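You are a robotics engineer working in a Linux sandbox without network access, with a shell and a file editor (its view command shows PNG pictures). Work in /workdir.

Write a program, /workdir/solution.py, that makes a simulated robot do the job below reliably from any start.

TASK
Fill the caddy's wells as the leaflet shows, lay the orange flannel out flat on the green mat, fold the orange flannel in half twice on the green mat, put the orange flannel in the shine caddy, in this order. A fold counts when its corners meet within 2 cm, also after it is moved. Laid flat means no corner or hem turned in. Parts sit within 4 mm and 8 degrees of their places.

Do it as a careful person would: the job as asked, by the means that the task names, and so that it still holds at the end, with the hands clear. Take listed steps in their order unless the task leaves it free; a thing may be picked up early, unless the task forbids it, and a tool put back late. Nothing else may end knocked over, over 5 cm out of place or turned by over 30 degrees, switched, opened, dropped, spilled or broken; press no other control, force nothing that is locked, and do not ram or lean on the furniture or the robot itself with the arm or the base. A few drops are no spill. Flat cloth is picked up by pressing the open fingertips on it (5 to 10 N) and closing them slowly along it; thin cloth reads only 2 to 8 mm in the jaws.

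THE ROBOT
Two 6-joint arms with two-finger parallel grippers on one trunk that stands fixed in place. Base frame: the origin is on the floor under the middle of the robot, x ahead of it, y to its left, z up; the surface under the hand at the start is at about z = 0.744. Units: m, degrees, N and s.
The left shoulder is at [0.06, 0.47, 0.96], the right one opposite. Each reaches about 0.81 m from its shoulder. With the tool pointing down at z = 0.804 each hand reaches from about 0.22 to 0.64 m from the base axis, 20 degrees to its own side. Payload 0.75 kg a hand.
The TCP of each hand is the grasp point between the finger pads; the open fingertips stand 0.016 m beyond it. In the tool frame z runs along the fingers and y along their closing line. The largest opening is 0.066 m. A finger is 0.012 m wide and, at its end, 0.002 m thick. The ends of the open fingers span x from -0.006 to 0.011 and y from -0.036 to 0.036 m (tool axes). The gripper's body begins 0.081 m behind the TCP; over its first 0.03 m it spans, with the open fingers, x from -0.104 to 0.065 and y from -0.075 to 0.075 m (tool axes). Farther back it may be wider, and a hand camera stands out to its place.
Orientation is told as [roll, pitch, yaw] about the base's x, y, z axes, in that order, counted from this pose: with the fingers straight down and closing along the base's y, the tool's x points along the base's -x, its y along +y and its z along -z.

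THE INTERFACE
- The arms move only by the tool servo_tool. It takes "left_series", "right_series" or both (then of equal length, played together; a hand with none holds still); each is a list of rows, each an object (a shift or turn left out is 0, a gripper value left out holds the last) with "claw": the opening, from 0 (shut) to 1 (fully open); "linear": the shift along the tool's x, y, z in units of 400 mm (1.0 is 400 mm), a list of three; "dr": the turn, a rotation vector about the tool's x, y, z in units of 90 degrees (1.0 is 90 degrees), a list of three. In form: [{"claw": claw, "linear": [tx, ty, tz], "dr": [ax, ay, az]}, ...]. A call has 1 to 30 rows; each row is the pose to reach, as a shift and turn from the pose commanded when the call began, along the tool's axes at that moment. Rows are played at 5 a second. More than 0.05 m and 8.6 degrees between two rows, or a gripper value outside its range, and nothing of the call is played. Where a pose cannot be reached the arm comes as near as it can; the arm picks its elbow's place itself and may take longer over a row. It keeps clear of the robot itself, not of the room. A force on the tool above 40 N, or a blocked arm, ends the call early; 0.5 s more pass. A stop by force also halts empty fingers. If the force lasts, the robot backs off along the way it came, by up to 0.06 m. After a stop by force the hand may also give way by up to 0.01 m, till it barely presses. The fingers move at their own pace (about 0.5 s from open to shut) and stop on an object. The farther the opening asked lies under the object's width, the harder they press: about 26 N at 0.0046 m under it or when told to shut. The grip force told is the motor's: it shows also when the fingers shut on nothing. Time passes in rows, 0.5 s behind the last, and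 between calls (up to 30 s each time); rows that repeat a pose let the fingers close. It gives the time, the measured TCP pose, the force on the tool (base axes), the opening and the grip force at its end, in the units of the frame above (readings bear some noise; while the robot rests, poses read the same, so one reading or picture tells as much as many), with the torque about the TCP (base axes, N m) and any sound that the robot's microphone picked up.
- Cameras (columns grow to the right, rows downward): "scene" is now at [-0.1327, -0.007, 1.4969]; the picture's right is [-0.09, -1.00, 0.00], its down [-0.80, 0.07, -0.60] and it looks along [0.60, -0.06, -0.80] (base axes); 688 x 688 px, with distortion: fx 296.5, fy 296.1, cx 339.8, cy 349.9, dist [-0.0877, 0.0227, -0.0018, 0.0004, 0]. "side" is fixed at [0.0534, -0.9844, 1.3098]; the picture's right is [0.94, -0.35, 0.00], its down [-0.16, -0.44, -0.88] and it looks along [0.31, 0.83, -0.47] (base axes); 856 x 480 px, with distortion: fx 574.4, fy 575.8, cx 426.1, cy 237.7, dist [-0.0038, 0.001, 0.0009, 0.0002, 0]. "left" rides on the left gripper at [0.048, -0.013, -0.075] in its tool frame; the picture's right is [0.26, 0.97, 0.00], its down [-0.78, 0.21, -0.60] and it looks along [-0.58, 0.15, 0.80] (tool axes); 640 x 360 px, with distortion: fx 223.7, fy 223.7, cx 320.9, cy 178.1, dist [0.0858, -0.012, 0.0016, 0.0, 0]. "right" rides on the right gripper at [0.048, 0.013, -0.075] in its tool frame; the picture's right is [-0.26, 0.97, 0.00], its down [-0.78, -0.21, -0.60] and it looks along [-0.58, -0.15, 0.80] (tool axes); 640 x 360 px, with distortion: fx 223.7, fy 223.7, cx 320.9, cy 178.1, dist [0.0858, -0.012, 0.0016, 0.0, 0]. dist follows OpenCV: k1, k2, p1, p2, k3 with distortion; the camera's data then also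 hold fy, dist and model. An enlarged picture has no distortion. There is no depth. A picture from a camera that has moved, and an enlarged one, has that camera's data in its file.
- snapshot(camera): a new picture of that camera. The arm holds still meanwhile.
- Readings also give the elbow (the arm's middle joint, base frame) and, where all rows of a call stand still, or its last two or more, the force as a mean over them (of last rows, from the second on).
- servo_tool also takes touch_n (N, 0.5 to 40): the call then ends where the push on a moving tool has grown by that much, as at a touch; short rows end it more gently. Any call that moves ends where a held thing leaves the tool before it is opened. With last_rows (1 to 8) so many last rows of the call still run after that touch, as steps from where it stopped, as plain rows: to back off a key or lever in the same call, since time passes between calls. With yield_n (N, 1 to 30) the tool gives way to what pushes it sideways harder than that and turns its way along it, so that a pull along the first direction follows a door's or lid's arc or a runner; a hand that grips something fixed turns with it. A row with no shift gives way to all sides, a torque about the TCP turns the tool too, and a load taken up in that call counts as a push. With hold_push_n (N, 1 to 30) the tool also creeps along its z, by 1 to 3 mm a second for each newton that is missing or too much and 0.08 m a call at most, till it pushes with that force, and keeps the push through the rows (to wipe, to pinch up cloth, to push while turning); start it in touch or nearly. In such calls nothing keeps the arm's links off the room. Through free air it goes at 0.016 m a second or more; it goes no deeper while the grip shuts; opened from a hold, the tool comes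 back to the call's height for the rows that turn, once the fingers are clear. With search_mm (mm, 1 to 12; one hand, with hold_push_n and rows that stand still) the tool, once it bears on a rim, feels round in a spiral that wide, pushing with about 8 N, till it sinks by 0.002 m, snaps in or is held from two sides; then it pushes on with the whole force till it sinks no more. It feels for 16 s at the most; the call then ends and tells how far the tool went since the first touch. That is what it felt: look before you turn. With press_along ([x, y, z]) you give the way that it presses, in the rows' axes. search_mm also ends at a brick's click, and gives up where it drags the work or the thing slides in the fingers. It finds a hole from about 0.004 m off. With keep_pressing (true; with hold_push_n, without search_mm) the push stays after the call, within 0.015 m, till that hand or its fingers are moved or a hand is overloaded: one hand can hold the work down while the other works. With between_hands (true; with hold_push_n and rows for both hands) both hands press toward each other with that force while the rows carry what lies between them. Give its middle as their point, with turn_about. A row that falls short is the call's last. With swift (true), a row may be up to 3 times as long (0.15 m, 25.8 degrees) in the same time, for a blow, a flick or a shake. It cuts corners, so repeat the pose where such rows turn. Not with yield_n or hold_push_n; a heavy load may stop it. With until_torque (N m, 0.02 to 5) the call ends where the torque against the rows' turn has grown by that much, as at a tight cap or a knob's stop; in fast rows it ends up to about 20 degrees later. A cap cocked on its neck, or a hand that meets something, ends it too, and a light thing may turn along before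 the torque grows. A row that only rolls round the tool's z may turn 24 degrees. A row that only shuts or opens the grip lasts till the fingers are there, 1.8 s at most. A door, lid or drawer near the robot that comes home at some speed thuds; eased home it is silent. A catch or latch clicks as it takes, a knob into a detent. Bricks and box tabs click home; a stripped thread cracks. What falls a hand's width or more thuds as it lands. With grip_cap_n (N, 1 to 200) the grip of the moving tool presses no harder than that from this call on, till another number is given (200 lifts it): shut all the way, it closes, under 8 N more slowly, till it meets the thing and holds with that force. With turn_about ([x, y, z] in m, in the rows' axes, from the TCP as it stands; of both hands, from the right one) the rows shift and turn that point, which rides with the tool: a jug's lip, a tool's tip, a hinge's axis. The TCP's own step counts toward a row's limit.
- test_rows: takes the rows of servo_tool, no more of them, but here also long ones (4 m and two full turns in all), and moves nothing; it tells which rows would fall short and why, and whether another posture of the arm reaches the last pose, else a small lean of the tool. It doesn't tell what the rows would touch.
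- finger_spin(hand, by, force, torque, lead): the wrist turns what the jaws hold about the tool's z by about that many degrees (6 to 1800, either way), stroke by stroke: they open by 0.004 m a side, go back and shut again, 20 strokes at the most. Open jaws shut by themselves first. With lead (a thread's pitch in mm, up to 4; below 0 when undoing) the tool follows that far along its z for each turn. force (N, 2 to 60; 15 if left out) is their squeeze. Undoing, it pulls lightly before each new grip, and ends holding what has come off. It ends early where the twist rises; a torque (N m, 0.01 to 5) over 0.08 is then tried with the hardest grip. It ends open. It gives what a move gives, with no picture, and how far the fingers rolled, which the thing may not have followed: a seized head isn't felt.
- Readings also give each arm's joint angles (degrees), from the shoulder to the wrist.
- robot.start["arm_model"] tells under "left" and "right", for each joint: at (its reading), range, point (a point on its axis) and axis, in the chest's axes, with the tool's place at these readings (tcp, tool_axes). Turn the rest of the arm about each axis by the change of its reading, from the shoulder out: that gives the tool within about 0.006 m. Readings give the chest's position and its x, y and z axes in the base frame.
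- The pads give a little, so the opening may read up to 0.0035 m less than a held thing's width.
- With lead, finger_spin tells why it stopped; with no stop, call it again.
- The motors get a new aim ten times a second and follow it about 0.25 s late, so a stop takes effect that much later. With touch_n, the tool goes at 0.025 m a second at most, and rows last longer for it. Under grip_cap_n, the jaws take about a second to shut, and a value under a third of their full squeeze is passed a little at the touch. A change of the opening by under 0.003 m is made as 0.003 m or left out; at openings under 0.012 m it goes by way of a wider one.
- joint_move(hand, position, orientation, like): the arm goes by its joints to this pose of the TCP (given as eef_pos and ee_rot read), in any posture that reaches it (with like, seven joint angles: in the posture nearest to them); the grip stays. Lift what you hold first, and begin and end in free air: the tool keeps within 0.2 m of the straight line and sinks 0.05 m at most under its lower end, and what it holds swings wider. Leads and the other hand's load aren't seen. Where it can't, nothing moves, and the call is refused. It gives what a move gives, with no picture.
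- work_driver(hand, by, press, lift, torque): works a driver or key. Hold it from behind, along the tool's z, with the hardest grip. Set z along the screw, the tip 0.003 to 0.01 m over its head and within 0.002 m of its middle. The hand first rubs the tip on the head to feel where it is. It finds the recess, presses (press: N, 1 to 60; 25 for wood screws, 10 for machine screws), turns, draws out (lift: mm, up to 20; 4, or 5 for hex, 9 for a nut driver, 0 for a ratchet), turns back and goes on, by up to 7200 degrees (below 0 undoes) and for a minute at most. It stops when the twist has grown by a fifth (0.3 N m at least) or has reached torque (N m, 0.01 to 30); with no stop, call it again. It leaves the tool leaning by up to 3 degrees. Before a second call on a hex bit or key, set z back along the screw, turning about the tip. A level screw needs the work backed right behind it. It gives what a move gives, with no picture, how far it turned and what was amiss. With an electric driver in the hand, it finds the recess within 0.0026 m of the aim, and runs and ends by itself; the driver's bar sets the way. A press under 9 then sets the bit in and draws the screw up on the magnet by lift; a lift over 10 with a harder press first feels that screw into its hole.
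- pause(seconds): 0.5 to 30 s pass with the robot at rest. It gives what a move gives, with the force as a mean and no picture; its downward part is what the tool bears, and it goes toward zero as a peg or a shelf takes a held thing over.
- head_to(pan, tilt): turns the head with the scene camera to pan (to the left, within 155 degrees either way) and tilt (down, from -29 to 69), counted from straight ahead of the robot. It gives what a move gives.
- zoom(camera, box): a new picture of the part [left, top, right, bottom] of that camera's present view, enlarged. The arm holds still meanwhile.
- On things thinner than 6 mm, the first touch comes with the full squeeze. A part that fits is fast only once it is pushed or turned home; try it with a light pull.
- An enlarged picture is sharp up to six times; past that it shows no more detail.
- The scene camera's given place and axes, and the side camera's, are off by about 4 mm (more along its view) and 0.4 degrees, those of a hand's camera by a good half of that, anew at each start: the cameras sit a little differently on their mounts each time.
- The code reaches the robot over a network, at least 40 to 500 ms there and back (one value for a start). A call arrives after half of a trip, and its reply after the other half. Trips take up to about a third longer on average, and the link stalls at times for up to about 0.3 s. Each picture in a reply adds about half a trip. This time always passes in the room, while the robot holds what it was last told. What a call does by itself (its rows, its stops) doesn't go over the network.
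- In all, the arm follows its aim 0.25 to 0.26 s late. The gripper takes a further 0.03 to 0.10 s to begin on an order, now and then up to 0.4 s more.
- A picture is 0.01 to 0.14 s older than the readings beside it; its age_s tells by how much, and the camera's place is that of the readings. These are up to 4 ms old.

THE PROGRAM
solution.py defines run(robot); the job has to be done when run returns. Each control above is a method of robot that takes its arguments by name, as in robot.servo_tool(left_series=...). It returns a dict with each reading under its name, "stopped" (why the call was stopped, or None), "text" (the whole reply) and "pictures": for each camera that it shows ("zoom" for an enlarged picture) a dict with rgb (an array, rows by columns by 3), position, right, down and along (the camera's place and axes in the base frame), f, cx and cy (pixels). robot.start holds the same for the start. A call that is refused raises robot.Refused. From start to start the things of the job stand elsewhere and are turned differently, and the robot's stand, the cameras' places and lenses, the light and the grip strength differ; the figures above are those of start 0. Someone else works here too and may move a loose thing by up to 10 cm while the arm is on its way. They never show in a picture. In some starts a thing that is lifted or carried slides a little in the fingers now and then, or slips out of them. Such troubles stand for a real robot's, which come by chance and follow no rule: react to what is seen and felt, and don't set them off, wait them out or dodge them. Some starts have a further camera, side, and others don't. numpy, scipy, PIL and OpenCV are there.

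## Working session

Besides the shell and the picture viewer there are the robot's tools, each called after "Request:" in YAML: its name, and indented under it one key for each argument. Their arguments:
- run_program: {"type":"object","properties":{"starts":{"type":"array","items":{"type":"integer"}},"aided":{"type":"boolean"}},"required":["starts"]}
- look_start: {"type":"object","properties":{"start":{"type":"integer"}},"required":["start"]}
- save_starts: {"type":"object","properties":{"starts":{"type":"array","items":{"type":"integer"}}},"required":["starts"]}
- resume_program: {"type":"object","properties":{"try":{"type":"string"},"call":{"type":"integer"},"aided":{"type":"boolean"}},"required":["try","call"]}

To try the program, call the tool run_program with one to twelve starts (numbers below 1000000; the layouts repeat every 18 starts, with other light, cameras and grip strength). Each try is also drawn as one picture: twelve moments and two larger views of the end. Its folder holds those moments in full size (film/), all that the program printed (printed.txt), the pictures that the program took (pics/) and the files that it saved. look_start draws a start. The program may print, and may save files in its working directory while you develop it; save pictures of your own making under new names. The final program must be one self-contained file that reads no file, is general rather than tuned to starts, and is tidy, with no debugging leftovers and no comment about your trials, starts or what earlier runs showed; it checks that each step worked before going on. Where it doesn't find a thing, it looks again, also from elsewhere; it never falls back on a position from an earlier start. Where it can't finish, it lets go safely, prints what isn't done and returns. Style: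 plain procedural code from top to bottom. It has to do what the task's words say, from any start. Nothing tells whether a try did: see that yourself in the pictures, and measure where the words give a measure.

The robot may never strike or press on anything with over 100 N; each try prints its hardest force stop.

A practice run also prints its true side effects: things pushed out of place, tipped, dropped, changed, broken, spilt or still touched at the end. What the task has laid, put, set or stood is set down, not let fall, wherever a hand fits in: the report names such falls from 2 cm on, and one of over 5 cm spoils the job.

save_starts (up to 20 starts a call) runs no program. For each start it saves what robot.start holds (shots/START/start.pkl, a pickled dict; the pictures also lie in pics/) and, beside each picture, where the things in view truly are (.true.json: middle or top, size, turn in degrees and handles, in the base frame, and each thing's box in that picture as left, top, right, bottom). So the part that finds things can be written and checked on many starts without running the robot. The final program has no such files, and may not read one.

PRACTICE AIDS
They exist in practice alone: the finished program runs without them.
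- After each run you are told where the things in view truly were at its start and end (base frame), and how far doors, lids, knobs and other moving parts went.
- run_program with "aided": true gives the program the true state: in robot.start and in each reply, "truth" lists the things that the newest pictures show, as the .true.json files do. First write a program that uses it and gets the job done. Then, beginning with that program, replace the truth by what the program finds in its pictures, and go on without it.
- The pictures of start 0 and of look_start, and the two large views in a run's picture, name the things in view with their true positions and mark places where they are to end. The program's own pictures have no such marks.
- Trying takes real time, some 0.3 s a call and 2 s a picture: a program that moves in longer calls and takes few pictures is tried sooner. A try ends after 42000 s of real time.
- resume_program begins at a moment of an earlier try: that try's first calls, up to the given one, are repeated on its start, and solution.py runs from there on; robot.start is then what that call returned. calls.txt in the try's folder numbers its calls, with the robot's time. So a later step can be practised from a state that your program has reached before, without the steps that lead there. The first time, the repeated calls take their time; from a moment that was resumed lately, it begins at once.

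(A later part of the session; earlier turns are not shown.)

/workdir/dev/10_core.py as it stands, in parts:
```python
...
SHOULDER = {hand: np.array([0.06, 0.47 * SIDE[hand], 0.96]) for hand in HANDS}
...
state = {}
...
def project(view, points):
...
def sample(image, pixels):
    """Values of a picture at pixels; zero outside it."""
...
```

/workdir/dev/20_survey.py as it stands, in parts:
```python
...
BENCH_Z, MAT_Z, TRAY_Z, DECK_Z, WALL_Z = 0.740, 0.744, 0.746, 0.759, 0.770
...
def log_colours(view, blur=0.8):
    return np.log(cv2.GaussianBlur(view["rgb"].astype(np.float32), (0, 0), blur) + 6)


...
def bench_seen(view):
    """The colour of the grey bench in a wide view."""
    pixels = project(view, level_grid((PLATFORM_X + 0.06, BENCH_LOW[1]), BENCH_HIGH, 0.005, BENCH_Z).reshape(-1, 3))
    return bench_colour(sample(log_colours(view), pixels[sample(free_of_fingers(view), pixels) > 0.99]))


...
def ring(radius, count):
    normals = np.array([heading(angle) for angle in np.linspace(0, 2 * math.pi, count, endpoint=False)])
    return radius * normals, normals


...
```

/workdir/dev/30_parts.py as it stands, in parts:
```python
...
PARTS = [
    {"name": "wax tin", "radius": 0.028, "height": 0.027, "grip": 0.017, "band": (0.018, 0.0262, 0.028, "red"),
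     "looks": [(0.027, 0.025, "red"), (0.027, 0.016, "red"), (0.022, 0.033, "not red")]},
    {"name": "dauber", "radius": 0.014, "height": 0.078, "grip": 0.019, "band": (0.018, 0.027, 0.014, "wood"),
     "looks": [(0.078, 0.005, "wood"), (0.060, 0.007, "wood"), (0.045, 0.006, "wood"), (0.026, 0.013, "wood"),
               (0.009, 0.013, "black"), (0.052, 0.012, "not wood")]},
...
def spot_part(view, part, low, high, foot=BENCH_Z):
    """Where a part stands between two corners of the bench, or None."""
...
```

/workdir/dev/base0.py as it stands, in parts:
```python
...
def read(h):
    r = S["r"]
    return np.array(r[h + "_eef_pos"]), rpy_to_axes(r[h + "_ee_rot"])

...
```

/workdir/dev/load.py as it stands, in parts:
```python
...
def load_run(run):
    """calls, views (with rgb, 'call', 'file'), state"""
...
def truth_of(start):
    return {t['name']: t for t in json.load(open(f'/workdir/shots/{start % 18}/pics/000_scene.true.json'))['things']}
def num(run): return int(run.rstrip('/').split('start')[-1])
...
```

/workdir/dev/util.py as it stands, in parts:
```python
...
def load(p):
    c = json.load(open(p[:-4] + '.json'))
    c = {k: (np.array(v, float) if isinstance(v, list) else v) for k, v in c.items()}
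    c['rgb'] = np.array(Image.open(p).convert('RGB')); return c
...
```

```bash
cd /workdir && cat dev/35_flannel.py dev/40_cloth.py dev/50_flatten.py
```

```text
# ---------------------------------------------------------------- seeing the flannel

FLANNEL = 0.27  # the length of its sides
FIRST_STRIPE = 0.06  # how far from a corner the first red stripe crosses each hem
CLOTH_Z = 0.745
CELL = 0.001


def map_flannel(view, low, high, cell=CELL):
    """Maps of the flannel from above, or None. Its warmth is about 1.3 where it faces the camera, less on folds."""
    grid = level_grid(low, high, cell, CLOTH_Z)
    red, green, blue = np.moveaxis(sample(log_colours(view, 0.6), project(view, grid)), -1, 0)
    warmth = np.where(red > 0, red - blue - state["bench"][0] + state["bench"][2], 0)
    over_caddy = np.all(np.abs(to_frame(state["caddy"], grid)[..., :2] - [0.008, -0.008]) < CADDY_HALF + 0.012 + cell, -1)
    cores = patches(opened(warmth > 0.9, 3), 0.0004 / cell ** 2)
    near = cv2.distanceTransform(np.uint8(~np.any(cores, 0)), cv2.DIST_L2, 3) * cell < 0.012 if cores else False
    found = patches(near & (warmth > np.where(over_caddy, 0.9, 0.4)), 0.008 / cell ** 2)
    if not found:
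        return None
    redness = red - green - 0.39 * warmth
    return {"grid": grid, "warmth": warmth, "stripes": redness - np.median(redness[found[0]]), "mask": filled(found[0])}


def outline_of(flannel):
    """The outline as evenly spaced points, anticlockwise from above."""
    rows = max(cv2.findContours(flannel["mask"].astype(np.uint8), cv2.RETR_EXTERNAL, cv2.CHAIN_APPROX_NONE)[0], key=len)
    points = gaussian_filter1d(flannel["grid"][rows[:, 0, 1], rows[:, 0, 0]], 0.8, axis=0, mode="wrap")
    if cv2.contourArea(points[:, :2].astype(np.float32), True) < 0:
        points = points[::-1]
    points = np.r_[points, points[:1]]
    run = np.r_[0, np.cumsum(np.linalg.norm(np.diff(points, axis=0), axis=1))]
    return np.stack([np.interp(np.arange(0, run[-1], CELL), run, points[:, k]) for k in range(3)], -1)


def mapped(flannel, name, points):
    """Values of one of the flannel's maps at points."""
    cells = (np.asarray(points) - flannel["grid"][0, 0])[..., 1::-1] / CELL
    return sample(flannel[name].astype(np.float32), cells)


def fit_line(points):
    """The middle and direction of points along a line, and how far they stray from it."""
    middle = points.mean(0)
    _, spreads, directions = np.linalg.svd(points - middle, full_matrices=False)
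    return middle, directions[0] * np.sign(directions[0] @ (points[-1] - points[0])), spreads[1] / len(points) ** 0.5


def first_stripe(flannel, leg, side):
    """How far along a stretch of the outline the first stripe meets it."""
    inward = side * np.cross(UP, leg[8:] - leg[:-8]) / (8 * CELL)
    redness = np.mean([mapped(flannel, "stripes", leg[4:-4] + inset * inward) for inset in (0.003, 0.005, 0.007)], 0)
    hits = np.flatnonzero((redness > 0.07) & (redness == maximum_filter1d(redness, 9)))
    return (hits[0] + 4) * CELL if len(hits) else math.inf


def find_tips(flannel):
    """The points where the outline juts out, each with its two legs and how much it looks like a flat corner."""
    outline = flannel["outline"]
    bends = sum(np.arctan2(np.cross(outline - np.roll(outline, span, 0), np.roll(outline, -span, 0) - outline)[:, 2],
                           ((outline - np.roll(outline, span, 0)) * (np.roll(outline, -span, 0) - outline)).sum(1))
                for span in (4, 10, 20)) / 3
    tips = []
    for index in np.flatnonzero((bends == maximum_filter1d(bends, 41, mode="wrap")) & (bends > 0.5)):
        around = np.roll(outline, -index, 0)
        legs = [around[:85], np.r_[around[:1], around[:-85:-1]]]
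        lines = [fit_line(leg[3:40]) for leg in legs]
        inward = unit(np.cross(UP, lines[0][1] - lines[1][1]))
        angle = math.acos(np.clip(lines[0][1] @ lines[1][1], -1, 1))
        fan = np.array([around[0] + reach * turn(UP * angle * share) @ inward
                        for reach in np.arange(0.008, 0.04, 0.003) for share in np.linspace(-0.3, 0.3, 7)])
        marks = {"angle": angle, "stray": max(line[2] for line in lines), "spread": mapped(flannel, "warmth", fan).std(),
                 "first": first_stripe(flannel, legs[0], 1), "second": first_stripe(flannel, legs[1], -1)}
        stripes = np.mean([1 / (1 + ((marks[k] - FIRST_STRIPE) / 0.012) ** 2) if marks[k] < 1 else 0.25
                           for k in ("first", "second")])
        shape = 1 / (1 + (((angle - math.pi / 2) / 0.3) ** 2 + (marks["stray"] / 0.001) ** 2
                          + (marks["spread"] / 0.08) ** 2) / 4)
        half = np.clip(angle, 1.4, 2.0) / 2
        tips.append({"point": around[0], "inward": inward, "legs": [turn(UP * sign * half) @ inward for sign in (-1, 1)],
                     "corner": stripes ** 2 * (0.5 + 0.5 * shape) * 0.8 + 0.2 * shape, "marks": marks})
    return tips


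def fit_box(outline):
    """The corners where the four straight sides of an outline meet: far left, near left, near right, far right."""
    yaw = wrapped(math.radians(cv2.minAreaRect(outline[:, :2].astype(np.float32))[2]), math.pi / 2)
    local = to_frame((0, 0, yaw), outline)
    low, high = local.min(0), local.max(0)
    sides = []
    for axis, bound in ((0, high), (1, high), (0, low), (1, low)):
        share = (local[:, 1 - axis] - low[1 - axis]) / (high - low)[1 - axis]
        side = outline[(np.abs(local[:, axis] - bound[axis]) < 0.4 * (high - low)[axis]) & (np.abs(share - 0.5) < 0.36)]
        if len(side) < 10:
            return from_frame((0, 0, yaw), [[high[0], high[1], CLOTH_Z], [low[0], high[1], CLOTH_Z],
                                            [low[0], low[1], CLOTH_Z], [high[0], low[1], CLOTH_Z]])
        dx, dy, x, y = cv2.fitLine(side[:, :2].astype(np.float32) / CELL, cv2.DIST_HUBER, 0, 0.01, 0.01).ravel()
        sides.append(np.cross([x * CELL, y * CELL, 1.0], [dx, dy, 0.0]))
    meets = np.cross(sides, np.roll(sides, -1, 0))
    return np.c_[meets[:, :2] / meets[:, 2:], [CLOTH_Z] * 4]


def describe(flannel):
    flannel["outline"] = outline_of(flannel)
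    flannel["middle"] = flannel["grid"][flannel["mask"]].mean(0)
    flannel["area"] = flannel["mask"].sum() * CELL ** 2
    flannel["tips"] = find_tips(flannel)
    flannel["box"] = box = fit_box(flannel["outline"])
    flannel["sides"] = np.linalg.norm(box - np.roll(box, 1, 0), axis=1)
    flannel["gaps"] = np.linalg.norm(flannel["outline"] - box[:, None], axis=2).min(1)
    return flannel


def look_at_flannel():
    """Finds the flannel in a wide view and maps it from an enlarged one. The hands must be out of the way."""
    for attempt in range(3):
        view = scene_view()
        state["bench"] = bench_seen(view)
        rough = map_flannel(view, BENCH_LOW, BENCH_HIGH, 0.003)
        if rough is not None:
            points = rough["grid"][rough["mask"]]
            low, high = points.min(0) - 0.025, points.max(0) + 0.025
            flannel = map_flannel(scene_zoom(corners_of(np.r_[(low + high)[:2] / 2, 0], (high - low) / 2, CLOTH_Z)),
                                  low, high)
            if flannel is not None:
                return describe(flannel)
    raise Trouble("the flannel was not found")


# ---------------------------------------------------------------- handling cloth

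PINCH_WIDTH = 0.045
LAYER = 0.0018  # what each layer of a pinched ridge reads in the jaws


def pressing(hand, point, facing, pitch=0):
    """A free pose with both fingertips on the surface at a point, pitched about as asked, or None."""
    return leaning(hand, surface_at(point), facing, heading(facing),
                   sorted(range(-44, 45, 2), key=lambda lean: abs(lean - pitch)))


def layers(hand):
    return opening(hand) / LAYER


def slide_jaws(hands, width, **options):
    """Brings the jaws slowly to a width. The rows sway a little, so that they keep their pace."""
    for _ in range(4):
        rows = 2 * math.ceil(max(abs(opening(hand) - width) for hand in hands) / 0.011 + 1e-6)
        aims = {hand: [shifted(state["aim"][hand], 0.0006 * min(row, rows + 1 - row + 0.5) * state["aim"][hand][1][:, 0])
                       for row in range(1, rows + 1)] for hand in hands}
        if not play(aims, {hand: claw_ramp(hand, width, rows) for hand in hands}, **options)["stopped"]:
            break


def rise(poses, height):
    """Lifts the hands off the surface that they pressed on."""
    go(poses, height * UP, step=0.012)
    for hand in poses:
        reset_aim(hand)


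def pinch(poses, push=5.0, width=PINCH_WIDTH, height=0.03):
    """From above their poses, presses the open fingertips on the cloth, closes them along it and lifts a little."""
    go(poses, 0.02 * UP, step=0.02, jaws=width)
    settle(poses, 0.0015, 2)
    go(poses, step=0.007)
    play({hand: [state["aim"][hand]] * 3 for hand in poses}, **push_down(poses, push))
    peek(poses, "push")
    slide_jaws(poses, 0.0, **push_down(poses, push))
    set_jaws({hand: 0.0 for hand in poses})
    peek(poses, "shut")
    rise(poses, height)
    peek(poses, "up")


def unpinch(poses, width=PINCH_WIDTH):
    """Puts pinched ridges down and smooths them out by opening the jaws along the cloth."""
    go(poses, step=0.008)
    slide_jaws(poses, min(width + 0.008, FULL_OPENING), **push_down(poses, 5.0))
    rise(poses, 0.04)


def lay_down(pose_at, hands, length, drag=0.02, last=0.007):
    """Lowers cloth that hangs this long from the hands, so that it trails behind them.

    pose_at gives a hand's pose from how far it is short of its last place and how high over the mat."""
    def through(points, step):
        follow({hand: [pose_at(hand, *point) for point in points] for hand in hands}, step=step)

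    through([(length + drag + 0.04, length + 0.025)], 0.025)
    peek(hands, "hang")
    through([(length + drag - 0.04, length - 0.02), (drag + 0.03, 0.05), (0.02, last + 0.012), (0.0, last)], 0.016)
    peek(hands, "laid")


def let_go(ways):
    """Opens the jaws and strokes the held ridges flat, each hand moving off in its direction."""
    poses = goals(ways)
    follow({hand: [shifted(poses[hand], 0.012 * way + 0.004 * UP)] for hand, way in ways.items()}, step=0.004, jaws=0.03)
    set_jaws({hand: 0.03 for hand in ways})
    follow({hand: [shifted(poses[hand], 0.03 * way + 0.012 * UP), shifted(poses[hand], 0.035 * way + 0.09 * UP)]
            for hand, way in ways.items()}, step=0.018)


# ---------------------------------------------------------------- laying the flannel flat

DIAGONAL = FLANNEL * math.sqrt(2)
BEAK = 0.034  # how far inside a corner it is pinched, across its diagonal
BEAK_WIDTH = 0.04


def work_place():
    """The frame on the mat where the flannel is laid: as near the middle between the arms as the mat allows."""
    wanted = to_frame(state["mat"], [0.37, 0.0, 0.0])
    return np.r_[from_frame(state["mat"], np.clip(wanted, -0.03, 0.03))[:2], state["mat"][2]]


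def tip_grip(hand, tip, depth=BEAK, pitch=0):
    """A pose that raises a ridge along the middle of a tip, or as nearly along it as the arm allows, or None."""
    point = tip["point"] + depth * tip["inward"]
    if np.all(np.abs(to_frame(state["caddy"], point)[:2]) < CADDY_HALF + 0.03):
        return None
    options = []
    for offset in range(-180, 180, 15):
        facing = bearing(tip["inward"]) + math.radians(offset)
        roll = wrapped(facing - bearing(outward(hand, point)))
        pose = pressing(hand, point, facing, pitch) if abs(roll) < 2.6 else None
        if pose is not None:
            lean = math.asin(pose[1][:, 2] @ heading(facing)) - math.radians(pitch)
            options.append((abs(wrapped(offset, 180)) / 45 + (roll / 2.5) ** 2 + (lean / 0.6) ** 2, pose))
    return min(options, key=lambda option: option[0])[1] if options else None


def holding(hands):
    return all(opening(hand) > 0.001 for hand in hands)


def take(poses, width=BEAK_WIDTH):
    approach(poses)
    pinch(poses, width=width)
    return holding(poses)


def put_down(hands, width=BEAK_WIDTH):
    """Stands the hands on the bench where they are and smooths out what they hold."""
    poses = {}
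    for hand in hands:
        point = held_point(hand)
        poses[hand] = pressing(hand, point, facing_of(hand)) or tips_at(surface_at(point), state["goal"][hand][1])
    unpinch(poses, width)


def trail(hand, end, way, facing, drag):
    """Lifts the held flannel till it hangs free and trails it along the bench, so that a corner lies farthest behind."""
    length = DIAGONAL - BEAK

    def pose_at(_, short, height):
        return carrying(hand, surface_at(end) - short * way + height * UP, facing)

    point, start = held_point(hand), end - (length + drag + 0.04) * way
    turning = wrapped(facing - bearing(outward(hand, start))) - wrapped(facing_of(hand) - bearing(outward(hand, point)))
    follow({hand: [carrying(hand, at_height(point + share * (start - point), z), facing_of(hand) + share * turning
                            + wrapped(bearing(outward(hand, point + share * (start - point))) - bearing(outward(hand, point))))
                   for share, z in ((0.0, 0.86), (0.1, 1.0), (0.3, 1.12), (0.6, 1.13), (0.9, 1.12))]}, step=0.035)
    lay_down(pose_at, [hand], length, drag, 0.012)


def farthest_tip(flannel, point):
    return max(flannel["tips"], key=lambda tip: np.linalg.norm(tip["point"] - point))


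def spread(pose_at, span, length, drag):
    """Lifts what both hands hold, turns it to hang as pose_at has it and lays it down."""
    go(goals(HANDS), 0.06 * UP, step=0.02)
    starts = {hand: held_point(hand) for hand in HANDS}
    facings = {hand: facing_of(hand) for hand in HANDS}
    ends = {hand: pose_at(hand, length + drag + 0.04, length + 0.025) for hand in HANDS}
    ends = {hand: (pose[0] + pose[1] @ FINGERTIP, bearing(np.cross(pose[1][:, 1], UP))) for hand, pose in ends.items()}
    first, last = starts["left"] - starts["right"], ends["left"][0] - ends["right"][0]
    paths = {hand: [] for hand in HANDS}
    for share, rise in ((0.05, 0.5), (0.25, 0.95), (0.5, 1.0), (0.75, 1.0)):
        middle = sum(starts[hand] + np.array([share, share, rise]) * (ends[hand][0] - starts[hand]) for hand in HANDS) / 2
        across = heading(bearing(first) + share * wrapped(bearing(last) - bearing(first)))
        half = (np.linalg.norm(first) + share * (span - np.linalg.norm(first))) / 2
        for hand in HANDS:
            paths[hand].append(carrying(hand, middle + SIDE[hand] * half * across,
                                        facings[hand] + share * wrapped(ends[hand][1] - facings[hand]), STYLE["pitch"]))
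    follow(paths, step=0.03)
    lay_down(pose_at, HANDS, length, drag, 0.012)


def open_out(flannel):
    """Finds a corner, then the one opposite, spreads the flannel between them as a triangle and opens that."""
    place, mat = work_place(), state["mat"]
    lane = max(mat[0] - 0.08, 0.34)
    left, ahead = heading(math.pi / 2), heading(place[2])
    tip = max(flannel["tips"], key=lambda tip: -tip["point"][1])
    if not take({"left": tip_grip("left", tip)}):
        return
    trail("left", np.array([lane, 0.04, 0.0]), -left, facing_of("left"), 0.06)
    put_down(["left"])
    park(["left"])
    tip = farthest_tip(seen("look drag")[0], np.array([lane, 0.04, CLOTH_Z]))
    if not take({"left": tip_grip("left", tip)}):
        return
    trail("left", np.array([lane, max(mat[1] - 0.12, -0.07) + DIAGONAL - BEAK, 0.0]), left, -math.pi / 2, 0.06)
    tip = farthest_tip(seen("look kite")[0], held_point("left"))
    if not take({"right": tip_grip("right", tip)}):
        return
    span = DIAGONAL - 2 * BEAK - 0.004
    apex = np.array([max(0.28, mat[0] - 0.17), max(0.0, mat[1] + 0.01), MAT_Z])
    spread(lambda hand, short, height: carrying(hand, apex + [DIAGONAL / 2 - short, SIDE[hand] * span / 2, height],
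                                                -SIDE[hand] * math.pi / 2, STYLE["pitch"]), span, DIAGONAL / 2, 0.03)
    put_down(["right"])
    park(["right"])
    tip = min(seen("look triangle")[0]["tips"], key=lambda tip: np.linalg.norm(tip["point"] - apex))
    if not take({"right": tip_grip("right", tip, pitch=STYLE["pitch"])}):
        return
    span = FLANNEL - math.sqrt(2) * BEAK - 0.003
    spread(lambda hand, short, height: carrying(hand, from_frame(place, [short - span / 2, SIDE[hand] * span / 2, MAT_Z + height]),
                                                place[2] - SIDE[hand] * math.pi / 4, STYLE["pitch"]), span, FLANNEL - 0.02, 0.03)
    put_down(HANDS)
    park(HANDS)
```

```bash
cd /workdir && cat dev/60_fold.py dev/e15.py dev/e16.py; cat dev/cache.py dev/mont.py dev/both.sh dev/resume.py; ls runs | tail -20; ls runs/024_start1 runs/024_start1/pics
```

```text
# ---------------------------------------------------------------- folding

def on_mat(x, y, low, high):
    """The point nearest to x and y from which cloth, stretching from low to high along the mat's axes, lies on it."""
    local = np.clip(to_frame(state["mat"], [x, y, MAT_Z])[:2], 0.012 - MAT_HALF - np.array(low),
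                    MAT_HALF - 0.012 - np.array(high))
    return from_frame(state["mat"], np.r_[local, MAT_Z])


def far_hand():
    """The hand that takes the far end of the second fold."""
    return "left" if state["mat"][1] > -0.01 else "right"


def first_fold(flannel):
    """Lifts the flat flannel by both ends of its middle line and lays it down doubled, the fold toward the robot."""
    box = flannel["box"]
    ends = {"left": (box[0] + box[1]) / 2, "right": (box[2] + box[3]) / 2}
    across = level(ends["left"] - ends["right"])
    spots = {hand: ends[hand] - 0.028 * SIDE[hand] * across for hand in HANDS}
    poses = {hand: pressing(hand, spots[hand], bearing(SIDE[hand] * across)) for hand in HANDS}
    approach(poses)
    pinch(poses)
    half = np.linalg.norm(spots["left"] - spots["right"]) / 2
    ahead, across = heading(state["mat"][2]), heading(state["mat"][2] + math.pi / 2)
    end = on_mat(0.31, 0.03 * SIDE[far_hand()], (0, -FLANNEL / 2), (FLANNEL / 2, FLANNEL / 2))
    go(goals(HANDS), 0.12 * UP, step=0.02)
    lay_down(lambda hand, short, height: carrying(hand, end + (short + 0.015) * ahead + SIDE[hand] * half * across
                                                  + height * UP, bearing(SIDE[hand] * across)), HANDS, 0.125)
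    let_go({hand: -ahead for hand in HANDS})


def second_fold(flannel):
    """Raises a ridge of both layers across the doubled flannel, lifts it by both ends and lays it down sideways."""
    box, far = flannel["box"], far_hand()
    near = other(far)
    closed, hems = surface_at((box[1] + box[2]) / 2), surface_at((box[0] + box[3]) / 2)
    ahead, span = unit(hems - closed), np.linalg.norm(hems - closed)
    for number, reach in enumerate(STYLE["walk"]):
        poses = {far: pressing(far, closed + reach * span * ahead, bearing(ahead))}
        if number == 0:
            approach(poses)
        else:
            go({far: shifted(last, 0.006 * UP)}, step=0.012)
            slide_jaws([far], PINCH_WIDTH)
            go({far: shifted(last, 0.025 * UP)})
        pinch(poses, STYLE["push"], height=0.035 if number + 1 < len(STYLE["walk"]) else 0.015)
        last = poses[far]
    way = SIDE[near] * np.cross(UP, ahead)
    clamp = {near: carrying(near, closed + 0.02 * ahead + 0.005 * UP, bearing(ahead), 32, -way)}
    set_jaws({near: 0.04})
    approach({near: shifted(clamp[near], -0.04 * ahead)}, 0.05)
    go(clamp, 0.015 * UP - 0.01 * ahead, step=0.015)
    settle([near], 0.0015, 2)
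    go(clamp, step=0.008)
    peek([near], "push")
    slide_jaws([near], 0.0)
    set_jaws({near: 0.0})
    peek([near], "up")
    gap = STYLE["walk"][-1] * span - 0.02
    ahead, way = heading(state["mat"][2]), SIDE[near] * heading(state["mat"][2] + math.pi / 2)
    end = on_mat(closed[0], 0.01 * SIDE[far], (0, -0.14 * (near == "left")), (span, 0.14 * (near == "right")))

    def pose_at(hand, short, height):
        return carrying(hand, end + (0.02 + gap * (hand == far)) * ahead - (short + 0.015) * way + height * UP,
                        bearing(ahead), 32 * (hand == near), way * (1 if hand == far else -1))

    follow({hand: [shifted(state["goal"][hand], (0.13 if hand == far else 0.14) * UP)] for hand in HANDS}, step=0.02)
    lay_down(pose_at, HANDS, 0.125)
    let_go({hand: way for hand in HANDS})
    go(goals([near]), -0.05 * ahead + 0.05 * way + 0.03 * UP)
    park([near])


def stow(flannel):
    """Pinches all layers of the folded flannel, carries it level and sets it down in the caddy's tray."""
    box = flannel["box"]
    ends = {"left": (box[0] + box[1]) / 2, "right": (box[2] + box[3]) / 2}
    closed, hems = ends[other(far_hand())], ends[far_hand()]
    spot = closed + STYLE["stow"] * unit(hems - closed)
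    facing = bearing(ends["left"] - ends["right"])
    poses = {"right": pressing("right", spot, facing)}
    approach(poses)
    pinch(poses, 8.0)
    offset = turn(UP * (state["caddy"][2] + math.pi / 2 - facing)) @ (spot - box.mean(0))
    target = tips_at(from_frame(state["caddy"], [0.04, 0.0, TRAY_Z]) + offset, tool_axes(state["caddy"][2] + math.pi / 2))
    follow({"right": [shifted(poses["right"], 0.13 * UP), shifted(target, 0.13 * UP)]}, step=0.02)
    peek(["right"], "hang")
    unpinch({"right": target})
    go(goals(["right"]), 0.1 * UP)

@guarded
def run(robot):
    restore(robot)
    f, c = seen("look")
    first_fold(f); park(HANDS)
    f, c = seen("look fold1")
    PEEK.update(["up", "hang"])
    second_fold(f); park(HANDS)
    f, c = seen("look fold2")
    stow(f); park(["right"])
    scene_zoom(corners_of(state["caddy"], CADDY_HALF + 0.02, DECK_Z)); VIEWS[-1][1]["tag"] = "look end"
    log("PAIRS", pairs(cloth("end")))

@guarded
def run(robot):
    prepare(robot)
    f, c = seen("look")
    PEEK.update(["hang"])
    open_out(f)
    f, c = seen("look square")
import glob, pickle, base64, zlib, sys
out = {}
for f in sorted(glob.glob('/workdir/runs/*/marks.pkl')):
    m = pickle.load(open(f, 'rb')).get('calibrated')
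    if m and (len(sys.argv) < 2 or f.split('/')[-2].split('start')[-1] in sys.argv[1:]):
        s = m[1]
        out[tuple(round(float(v), 3) for v in s['mount']['left'][0]) + tuple(round(float(v), 2) for v in (s['lens']['f'], s['lens']['cx']))] = {k: s[k] for k in ('errors', 'mat', 'caddy', 'scene errors')}
open('/workdir/dev/_cache.py', 'w').write('\nCACHE = %r\n' % base64.b64encode(zlib.compress(pickle.dumps(out))))
print(len(out), list(out)[:3])
import sys, glob
from PIL import Image, ImageDraw
# mont.py out cols width files...
out, cols, w = sys.argv[1], int(sys.argv[2]), int(sys.argv[3])
fs = sys.argv[4:]
ims = []
for f in fs:
    im = Image.open(f).convert('RGB'); im = im.resize((w, int(im.height * w / im.width)), Image.LANCZOS)
    d = ImageDraw.Draw(im); t = f.split('/')[1].split('_start')[-1] + ':' + f.split('/')[-1][:-4] if f.startswith('runs') else f.split('/')[-1][:-4]
    d.rectangle((0, 0, 6 * len(t) + 4, 12), fill=(0, 0, 0)); d.text((2, 0), t, fill=(255, 255, 0)); ims.append(im)
rows = [ims[i:i + cols] for i in range(0, len(ims), cols)]
W = Image.new('RGB', (w * cols, sum(max(i.height for i in r) for r in rows)))
y = 0
for r in rows:
    for j, im in enumerate(r): W.paste(im, (j * w, y))
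    y += max(i.height for i in r)
W.save(out)
#!/bin/bash
# both.sh run : looks on top, hand snaps below
cd /workdir; r=${1:-$(ls -d runs/* | tail -1)}
python3 dev/peeks.py ${2:-7} $((1680/${2:-7})) look $r; cp pics/m.png pics/m1.png; python3 dev/peeks.py 7 240 "s " $r; python3 -c "
from PIL import Image; import numpy as np
a,b=[np.array(Image.open('pics/'+n)) for n in ('m1.png','m.png')]; w=min(a.shape[1],b.shape[1]); Image.fromarray(np.vstack([a[:,:w],b[:,:w]])).save('pics/m.png')"; cut -c1-220 $r/log.txt | grep -v MARK | sed -E 's/ top 0.*//'
import sys, pickle, base64, zlib
m = pickle.load(open(sys.argv[1] + '/marks.pkl', 'rb'))[sys.argv[2]]
open('/workdir/dev/_state.py', 'w').write('\nSAVED = %r\n' % base64.b64encode(zlib.compress(pickle.dumps(m))))
print('call', m[0], 'clock', m[1]['readings']['clock'])
009_start7
009_start9
010_start12
011_start12
012_start12
013_start12
014_start12
015_start12
016_start12
017_start12
018_start12
019_start12
020_start12
021_start12
022_start12
023_start12
024_start1
024_start14
024_start7
025_start14
runs/024_start1:
calls.txt
film
film.png
log.pkl
log.txt
marks.pkl
pics
printed.txt
solution.py

runs/024_start1/pics:
000_left.json
000_left.png
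000_right.json
000_right.png
000_scene.json
000_scene.png
000_side.json
000_side.png
005_scene.json
005_scene.png
006_zoom.json
006_zoom.png
007_scene.json
007_scene.png
008_zoom.json
008_zoom.png
011_left.json
011_left.png
015_scene.json
015_scene.png
016_zoom.json
016_zoom.png
017_scene.json
017_scene.png
018_zoom.json
018_zoom.png
021_left.json
021_left.png
025_scene.json
025_scene.png
026_zoom.json
026_zoom.png
027_scene.json
027_scene.png
028_zoom.json
028_zoom.png
031_left.json
031_left.png
035_scene.json
035_scene.png
036_zoom.json
036_zoom.png
037_scene.json
037_scene.png
038_zoom.json
038_zoom.png
041_left.json
041_left.png
045_scene.json
045_scene.png
046_zoom.json
046_zoom.png
047_scene.json
047_scene.png
048_zoom.json
048_zoom.png
051_left.json
051_left.png
055_scene.json
055_scene.png
056_zoom.json
056_zoom.png
057_scene.json
057_scene.png
058_zoom.json
058_zoom.png
061_left.json
061_left.png
```

```bash
cd /workdir && cat runs/024_start1/log.txt | cut -c1-200 | head -12; python3 dev/mont.py pics/m.png 2 640 runs/024_start1/pics/011_left.png runs/024_start7/pics/*_left.png 2>&1 | head; python3 dev/mont.py pics/m.png 2 640 runs/024_start1/pics/011_left.png $(ls runs/024_start7/pics/*_left.png | sed -n 2p) runs/024_start1/pics/008_zoom.png start0/pics/000_side.png
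```

```text
3 t7 cached calibration
7 t7 SEEN wax tin [0.344 0.301 0.74 ] [0.344, 0.299, 0.753] [ 0.4862 -0.458   0.0024]
10 t12 CLOSE left None 0.6834187582710789 (np.int64(14), np.int64(14), np.float64(0.08773987544315484))
16 t16 SEEN wax tin [0.344 0.301 0.74 ] [0.344, 0.299, 0.753] [ 0.4861 -0.458   0.0022]
19 t21 CLOSE left None 0.7137313651957986 (np.int64(14), np.int64(14), np.float64(0.08773987544315484))
25 t26 SEEN wax tin [0.344 0.301 0.74 ] [0.344, 0.299, 0.753] [ 0.486  -0.4579  0.0025]
28 t31 CLOSE left None 0.7084998164266325 (np.int64(14), np.int64(14), np.float64(0.08773987544315484))
34 t36 SEEN wax tin [0.344 0.301 0.74 ] [0.344, 0.299, 0.753] [ 0.486  -0.4578  0.0025]
37 t41 CLOSE left None 0.696711093132442 (np.int64(14), np.int64(14), np.float64(0.08773987544315484))
43 t46 SEEN wax tin [0.344 0.301 0.74 ] [0.344, 0.299, 0.753] [ 0.486  -0.4579  0.0025]
46 t51 CLOSE left None 0.7136740319164595 (np.int64(14), np.int64(14), np.float64(0.08773987544315484))
52 t56 SEEN wax tin [0.344 0.301 0.74 ] [0.344, 0.299, 0.753] [ 0.486  -0.4579  0.0025]
```

View /workdir/pics/m.png

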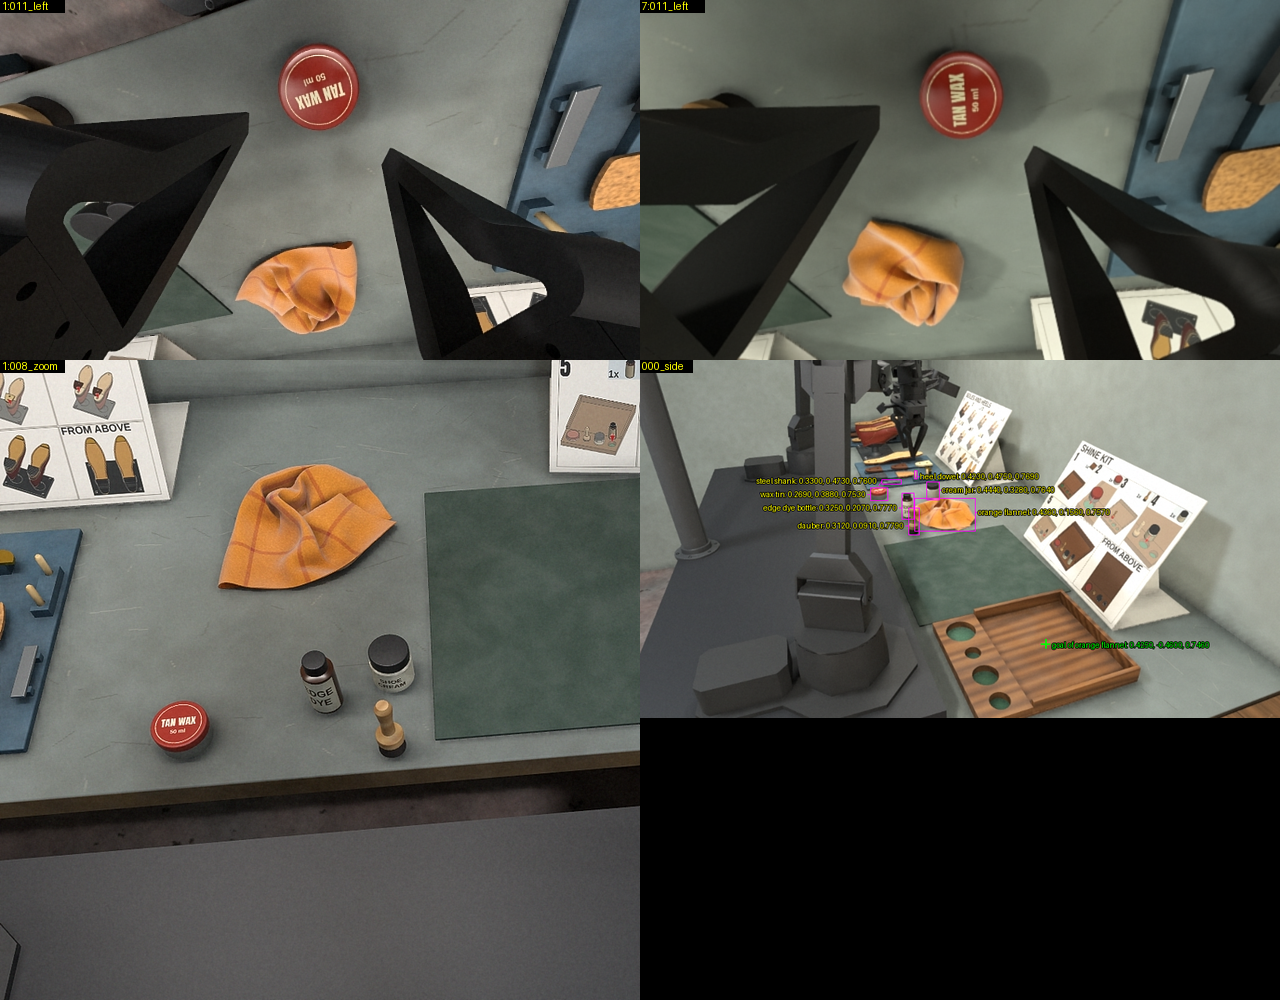

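```bash
cd /workdir && cat > dev/t22.py <<'E'
exec(open('/workdir/dev/load.py').read())
for run in ['runs/024_start1','runs/024_start7']:
    calls, views, st = load_run(run); state.update(st)
    v=[v for v in views if 'hand' in v][0]
    state['bench']=bench_seen(v); print(run,state['bench'])
    t=truth_of(num(run))['wax tin']['centre']; place=np.array([t[0],t[1],BENCH_Z])
    rough=spot_part(v,PARTS[0],place[:2]-.012,place[:2]+.0121); print(rough,place,state['score'])
    pts,n=ring(0.028,12); pts[:,2]=0.024
    col=log_colours(v)
    for p,nn in zip(pts,n):
        line=np.array([rough+p+nn*d for d in np.arange(-0.005,0.0051,0.00125)])
        c=sample(col,project(v,line))-state['bench']
        print(np.round(c[:,0]-c[:,1],2), np.round(c[:,1]-c[:,2],2)[:4], np.round(c.mean(1),1))
E
python3 dev/t22.py
```

```text
runs/024_start1 [4.9084 4.926  4.8657]
[0.341 0.302 0.74 ] [0.344 0.299 0.74 ] 0.6653942660736668
[0.98 0.93 0.62 0.59 0.88 0.87 0.6  0.24 0.05] [0.1  0.14 0.12 0.12] [-0.5 -0.6 -0.2 -0.1 -0.5 -0.6 -0.5 -0.3 -0.3]
[1.04 0.6  0.75 1.07 0.94 0.59 0.21 0.05 0.02] [0.26 0.14 0.16 0.18] [-0.7 -0.1 -0.3 -0.7 -0.6 -0.5 -0.4 -0.4 -0.3]
[0.5  0.86 0.95 0.89 0.51 0.13 0.04 0.03 0.03] [0.11 0.15 0.12 0.11] [ 0.  -0.4 -0.5 -0.6 -0.6 -0.5 -0.5 -0.4 -0.4]
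[ 0.73  0.69  0.7   0.3   0.04  0.01 -0.   -0.01 -0.  ] [0.05 0.02 0.05 0.03] [-0.3 -0.3 -0.6 -0.6 -0.5 -0.4 -0.4 -0.3 -0.3]
[0.45 0.76 0.43 0.05 0.02 0.01 0.01 0.02 0.01] [-0.    0.05  0.02 -0.02] [ 0.  -0.5 -0.6 -0.5 -0.4 -0.4 -0.4 -0.3 -0.3]
[0.47 0.86 0.36 0.04 0.02 0.01 0.01 0.02 0.02] [ 0.01  0.09  0.02 -0.  ] [-0.  -0.8 -0.8 -0.5 -0.5 -0.4 -0.4 -0.4 -0.4]
[ 0.34  0.75  0.65  0.1   0.   -0.01 -0.01  0.02  0.01] [-0.01  0.05  0.03 -0.03] [ 0.2 -0.5 -0.9 -0.7 -0.7 -0.6 -0.5 -0.5 -0.5]
[ 0.32  0.34  0.68  0.44  0.04 -0.02 -0.01 -0.01 -0.01] [-0.01 -0.01  0.04  0.01] [ 0.2  0.1 -0.6 -0.8 -0.8 -0.7 -0.6 -0.6 -0.5]
[0.36 0.5  0.52 0.66 0.45 0.07 0.   0.   0.  ] [0.05 0.04 0.01 0.03] [ 0.  -0.2 -0.2 -0.5 -0.6 -0.5 -0.5 -0.5 -0.5]
[0.42 0.33 0.36 0.45 0.52 0.55 0.25 0.05 0.02] [0.02 0.03 0.02 0.01] [-0.   0.1  0.1 -0.  -0.2 -0.5 -0.4 -0.4 -0.4]
[0.66 0.64 0.47 0.45 0.65 0.69 0.6  0.27 0.06] [0.03 0.05 0.08 0.07] [-0.3 -0.3 -0.   0.  -0.3 -0.3 -0.5 -0.4 -0.4]
[0.87 0.88 0.72 0.54 0.74 0.86 0.71 0.34 0.1 ] [0.06 0.08 0.12 0.09] [-0.5 -0.5 -0.4 -0.1 -0.4 -0.5 -0.5 -0.4 -0.3]
runs/024_start7 [4.8989 4.9527 4.8372]
[0.324 0.333 0.74 ] [0.327 0.327 0.74 ] 0.7494970238126574
[0.57 0.7  0.93 0.82 0.48 0.17 0.04 0.01 0.01] [0.13 0.15 0.15 0.09] [-0.2 -0.4 -0.6 -0.6 -0.5 -0.3 -0.3 -0.3 -0.2]
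[0.57 0.85 1.02 0.81 0.38 0.1  0.02 0.01 0.01] [0.15 0.22 0.19 0.1 ] [-0.2 -0.5 -0.7 -0.6 -0.4 -0.3 -0.3 -0.3 -0.3]
[0.6  1.02 1.06 0.78 0.33 0.07 0.01 0.01 0.01] [0.16 0.25 0.18 0.1 ] [-0.2 -0.7 -0.8 -0.7 -0.6 -0.5 -0.5 -0.5 -0.4]
[0.54 0.81 0.81 0.72 0.36 0.06 0.02 0.02 0.01] [0.11 0.1  0.04 0.05] [-0.2 -0.5 -0.5 -0.6 -0.7 -0.7 -0.6 -0.6 -0.6]
[0.56 0.79 0.68 0.71 0.44 0.07 0.02 0.02 0.02] [0.14 0.08 0.01 0.04] [-0.3 -0.5 -0.4 -0.6 -0.8 -0.8 -0.8 -0.7 -0.7]
[0.32 0.47 0.43 0.61 0.74 0.21 0.03 0.02 0.02] [ 0.06  0.01 -0.02  0.02] [ 0.1 -0.1 -0.  -0.4 -1.  -0.8 -0.7 -0.6 -0.6]
[0.43 0.61 0.49 0.6  0.87 0.48 0.09 0.03 0.03] [ 0.12  0.1  -0.01  0.  ] [-0.1 -0.4 -0.2 -0.3 -0.9 -1.  -1.1 -1.  -0.8]
[0.53 0.59 0.73 0.62 0.78 0.62 0.17 0.01 0.01] [0.17 0.17 0.06 0.01] [-0.3 -0.4 -0.6 -0.4 -0.8 -1.1 -1.4 -1.3 -1.2]
[0.44 0.37 0.53 0.56 0.58 0.38 0.1  0.03 0.02] [ 0.07  0.07  0.03 -0.  ] [-0.3 -0.2 -0.4 -0.4 -0.6 -0.7 -0.8 -0.8 -0.8]
[0.51 0.44 0.58 0.66 0.64 0.43 0.12 0.02 0.02] [0.06 0.06 0.06 0.02] [-0.2 -0.1 -0.3 -0.4 -0.5 -0.6 -0.6 -0.5 -0.5]
[0.62 0.52 0.71 0.83 0.72 0.41 0.12 0.03 0.02] [0.1  0.1  0.11 0.08] [-0.3 -0.2 -0.4 -0.6 -0.6 -0.5 -0.5 -0.5 -0.5]
[0.62 0.61 0.87 0.92 0.64 0.28 0.08 0.02 0.02] [0.13 0.13 0.15 0.1 ] [-0.3 -0.3 -0.6 -0.7 -0.6 -0.4 -0.4 -0.4 -0.3]
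```

```bash
cd /workdir && python3 - <<'E'
exec(open('/workdir/dev/load.py').read())
for s in range(18):
    t=truth_of(s); m=t['green mat']['top']
    print(s, np.round(m[:2],3), [ (tuple(np.round(t[p['name']]['centre'][:2],2).tolist()), round(float(np.linalg.norm(np.array(t[p['name']]['centre'][:2])-SHOULDER['left'][:2])),2)) for p in PARTS])
E
grep -o "left hand would[^\"]\{0,200\}" runs/025_start14/log.txt | head -3; cat dev/e18.py
```

```text
0 [ 0.395 -0.135] [((0.27, 0.39), 0.22), ((0.31, 0.09), 0.46), ((0.44, 0.33), 0.41), ((0.32, 0.21), 0.37)]
1 [ 0.495 -0.135] [((0.34, 0.3), 0.33), ((0.31, 0.09), 0.46), ((0.4, 0.09), 0.51), ((0.37, 0.16), 0.44)]
2 [ 0.445 -0.135] [((0.36, 0.35), 0.32), ((0.27, 0.06), 0.46), ((0.38, 0.22), 0.41), ((0.36, 0.15), 0.44)]
3 [ 0.445 -0.085] [((0.38, 0.35), 0.34), ((0.34, 0.14), 0.43), ((0.3, 0.28), 0.31), ((0.3, 0.37), 0.25)]
4 [ 0.495 -0.135] [((0.34, 0.17), 0.41), ((0.35, 0.3), 0.33), ((0.47, 0.36), 0.43), ((0.45, 0.16), 0.5)]
5 [0.445 0.065] [((0.35, 0.51), 0.3), ((0.34, 0.3), 0.32), ((0.34, 0.4), 0.29), ((0.44, 0.31), 0.41)]
6 [ 0.445 -0.035] [((0.39, 0.42), 0.34), ((0.27, 0.42), 0.22), ((0.3, 0.22), 0.35), ((0.32, 0.49), 0.26)]
7 [ 0.445 -0.135] [((0.33, 0.33), 0.3), ((0.31, 0.16), 0.4), ((0.4, 0.12), 0.49), ((0.3, 0.07), 0.47)]
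8 [ 0.445 -0.035] [((0.32, 0.47), 0.26), ((0.31, 0.18), 0.38), ((0.39, 0.19), 0.43), ((0.41, 0.27), 0.4)]
9 [0.445 0.065] [((0.35, 0.4), 0.3), ((0.3, 0.3), 0.29), ((0.37, 0.48), 0.31), ((0.42, 0.32), 0.4)]
10 [ 0.495 -0.135] [((0.36, 0.27), 0.36), ((0.5, 0.32), 0.47), ((0.38, 0.12), 0.48), ((0.48, 0.09), 0.56)]
11 [0.445 0.015] [((0.31, 0.32), 0.29), ((0.27, 0.21), 0.34), ((0.42, 0.28), 0.4), ((0.33, 0.23), 0.36)]
12 [ 0.395 -0.085] [((0.24, 0.22), 0.31), ((0.26, 0.42), 0.21), ((0.32, 0.27), 0.33), ((0.33, 0.17), 0.4)]
13 [ 0.445 -0.085] [((0.39, 0.17), 0.44), ((0.3, 0.22), 0.34), ((0.4, 0.39), 0.35), ((0.3, 0.15), 0.4)]
14 [0.345 0.065] [((0.24, 0.55), 0.2), ((0.22, 0.32), 0.23), ((0.32, 0.52), 0.27), ((0.28, 0.39), 0.24)]
15 [0.445 0.015] [((0.3, 0.45), 0.25), ((0.27, 0.31), 0.27), ((0.34, 0.29), 0.33), ((0.39, 0.42), 0.34)]
16 [0.495 0.015] [((0.33, 0.43), 0.27), ((0.46, 0.46), 0.4), ((0.45, 0.29), 0.43), ((0.34, 0.33), 0.31)]
17 [ 0.495 -0.135] [((0.44, 0.34), 0.4), ((0.47, 0.15), 0.52), ((0.36, 0.2), 0.4), ((0.36, 0.26), 0.36)]
left hand would fall short: row 3 (row 3: the arm would meet the robot's body; short by 0.074 m and 0.0 degrees; no clear posture reaches the last pose from here)
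left hand would fall short': 
import re
def probe(hand, poses):
    origin, frame = state["aim"][hand]
    rows = [{"linear": (frame.T @ (p - origin) / 0.4).tolist(), "dr": (frame.T @ turn_between(frame, a) / (math.pi / 2)).tolist()} for p, a in poses]
    return _command("test_rows", left_series=rows)
@guarded
def run(robot):
    begin(robot); park(HANDS)
    first = True
    for w in (0.066, 0.03):
      set_jaws({"left": w})
      for y in (0.55, 0.3, 0.1):
        for pitch in (0, -20, 15) if w > .05 and y == .3 else (0,):
          for x in (0.215, 0.23, 0.245, 0.26):
            out = []
            for f in (-120, -90, -60, -30, 0, 45, 90):
                A = tool_axes(math.radians(f), math.radians(pitch) * heading(math.radians(f)))
                r = probe("left", [tips_at(np.array([.3, y, .95]), A), tips_at(np.array([x, y, .92]), A), tips_at(np.array([x, y, .75]), A)])
                if first: log(r); first = False
                m = re.findall(r"row (\d): ([^;]*); short by ([\d.]+)", r["text"])
                out.append(",".join("%s%s%d" % (a, "b" if "body" in b else "?", float(c) * 1000) for a, b, c in m) or "-")
            log(w, y, pitch, x, out)
    log(r)
```

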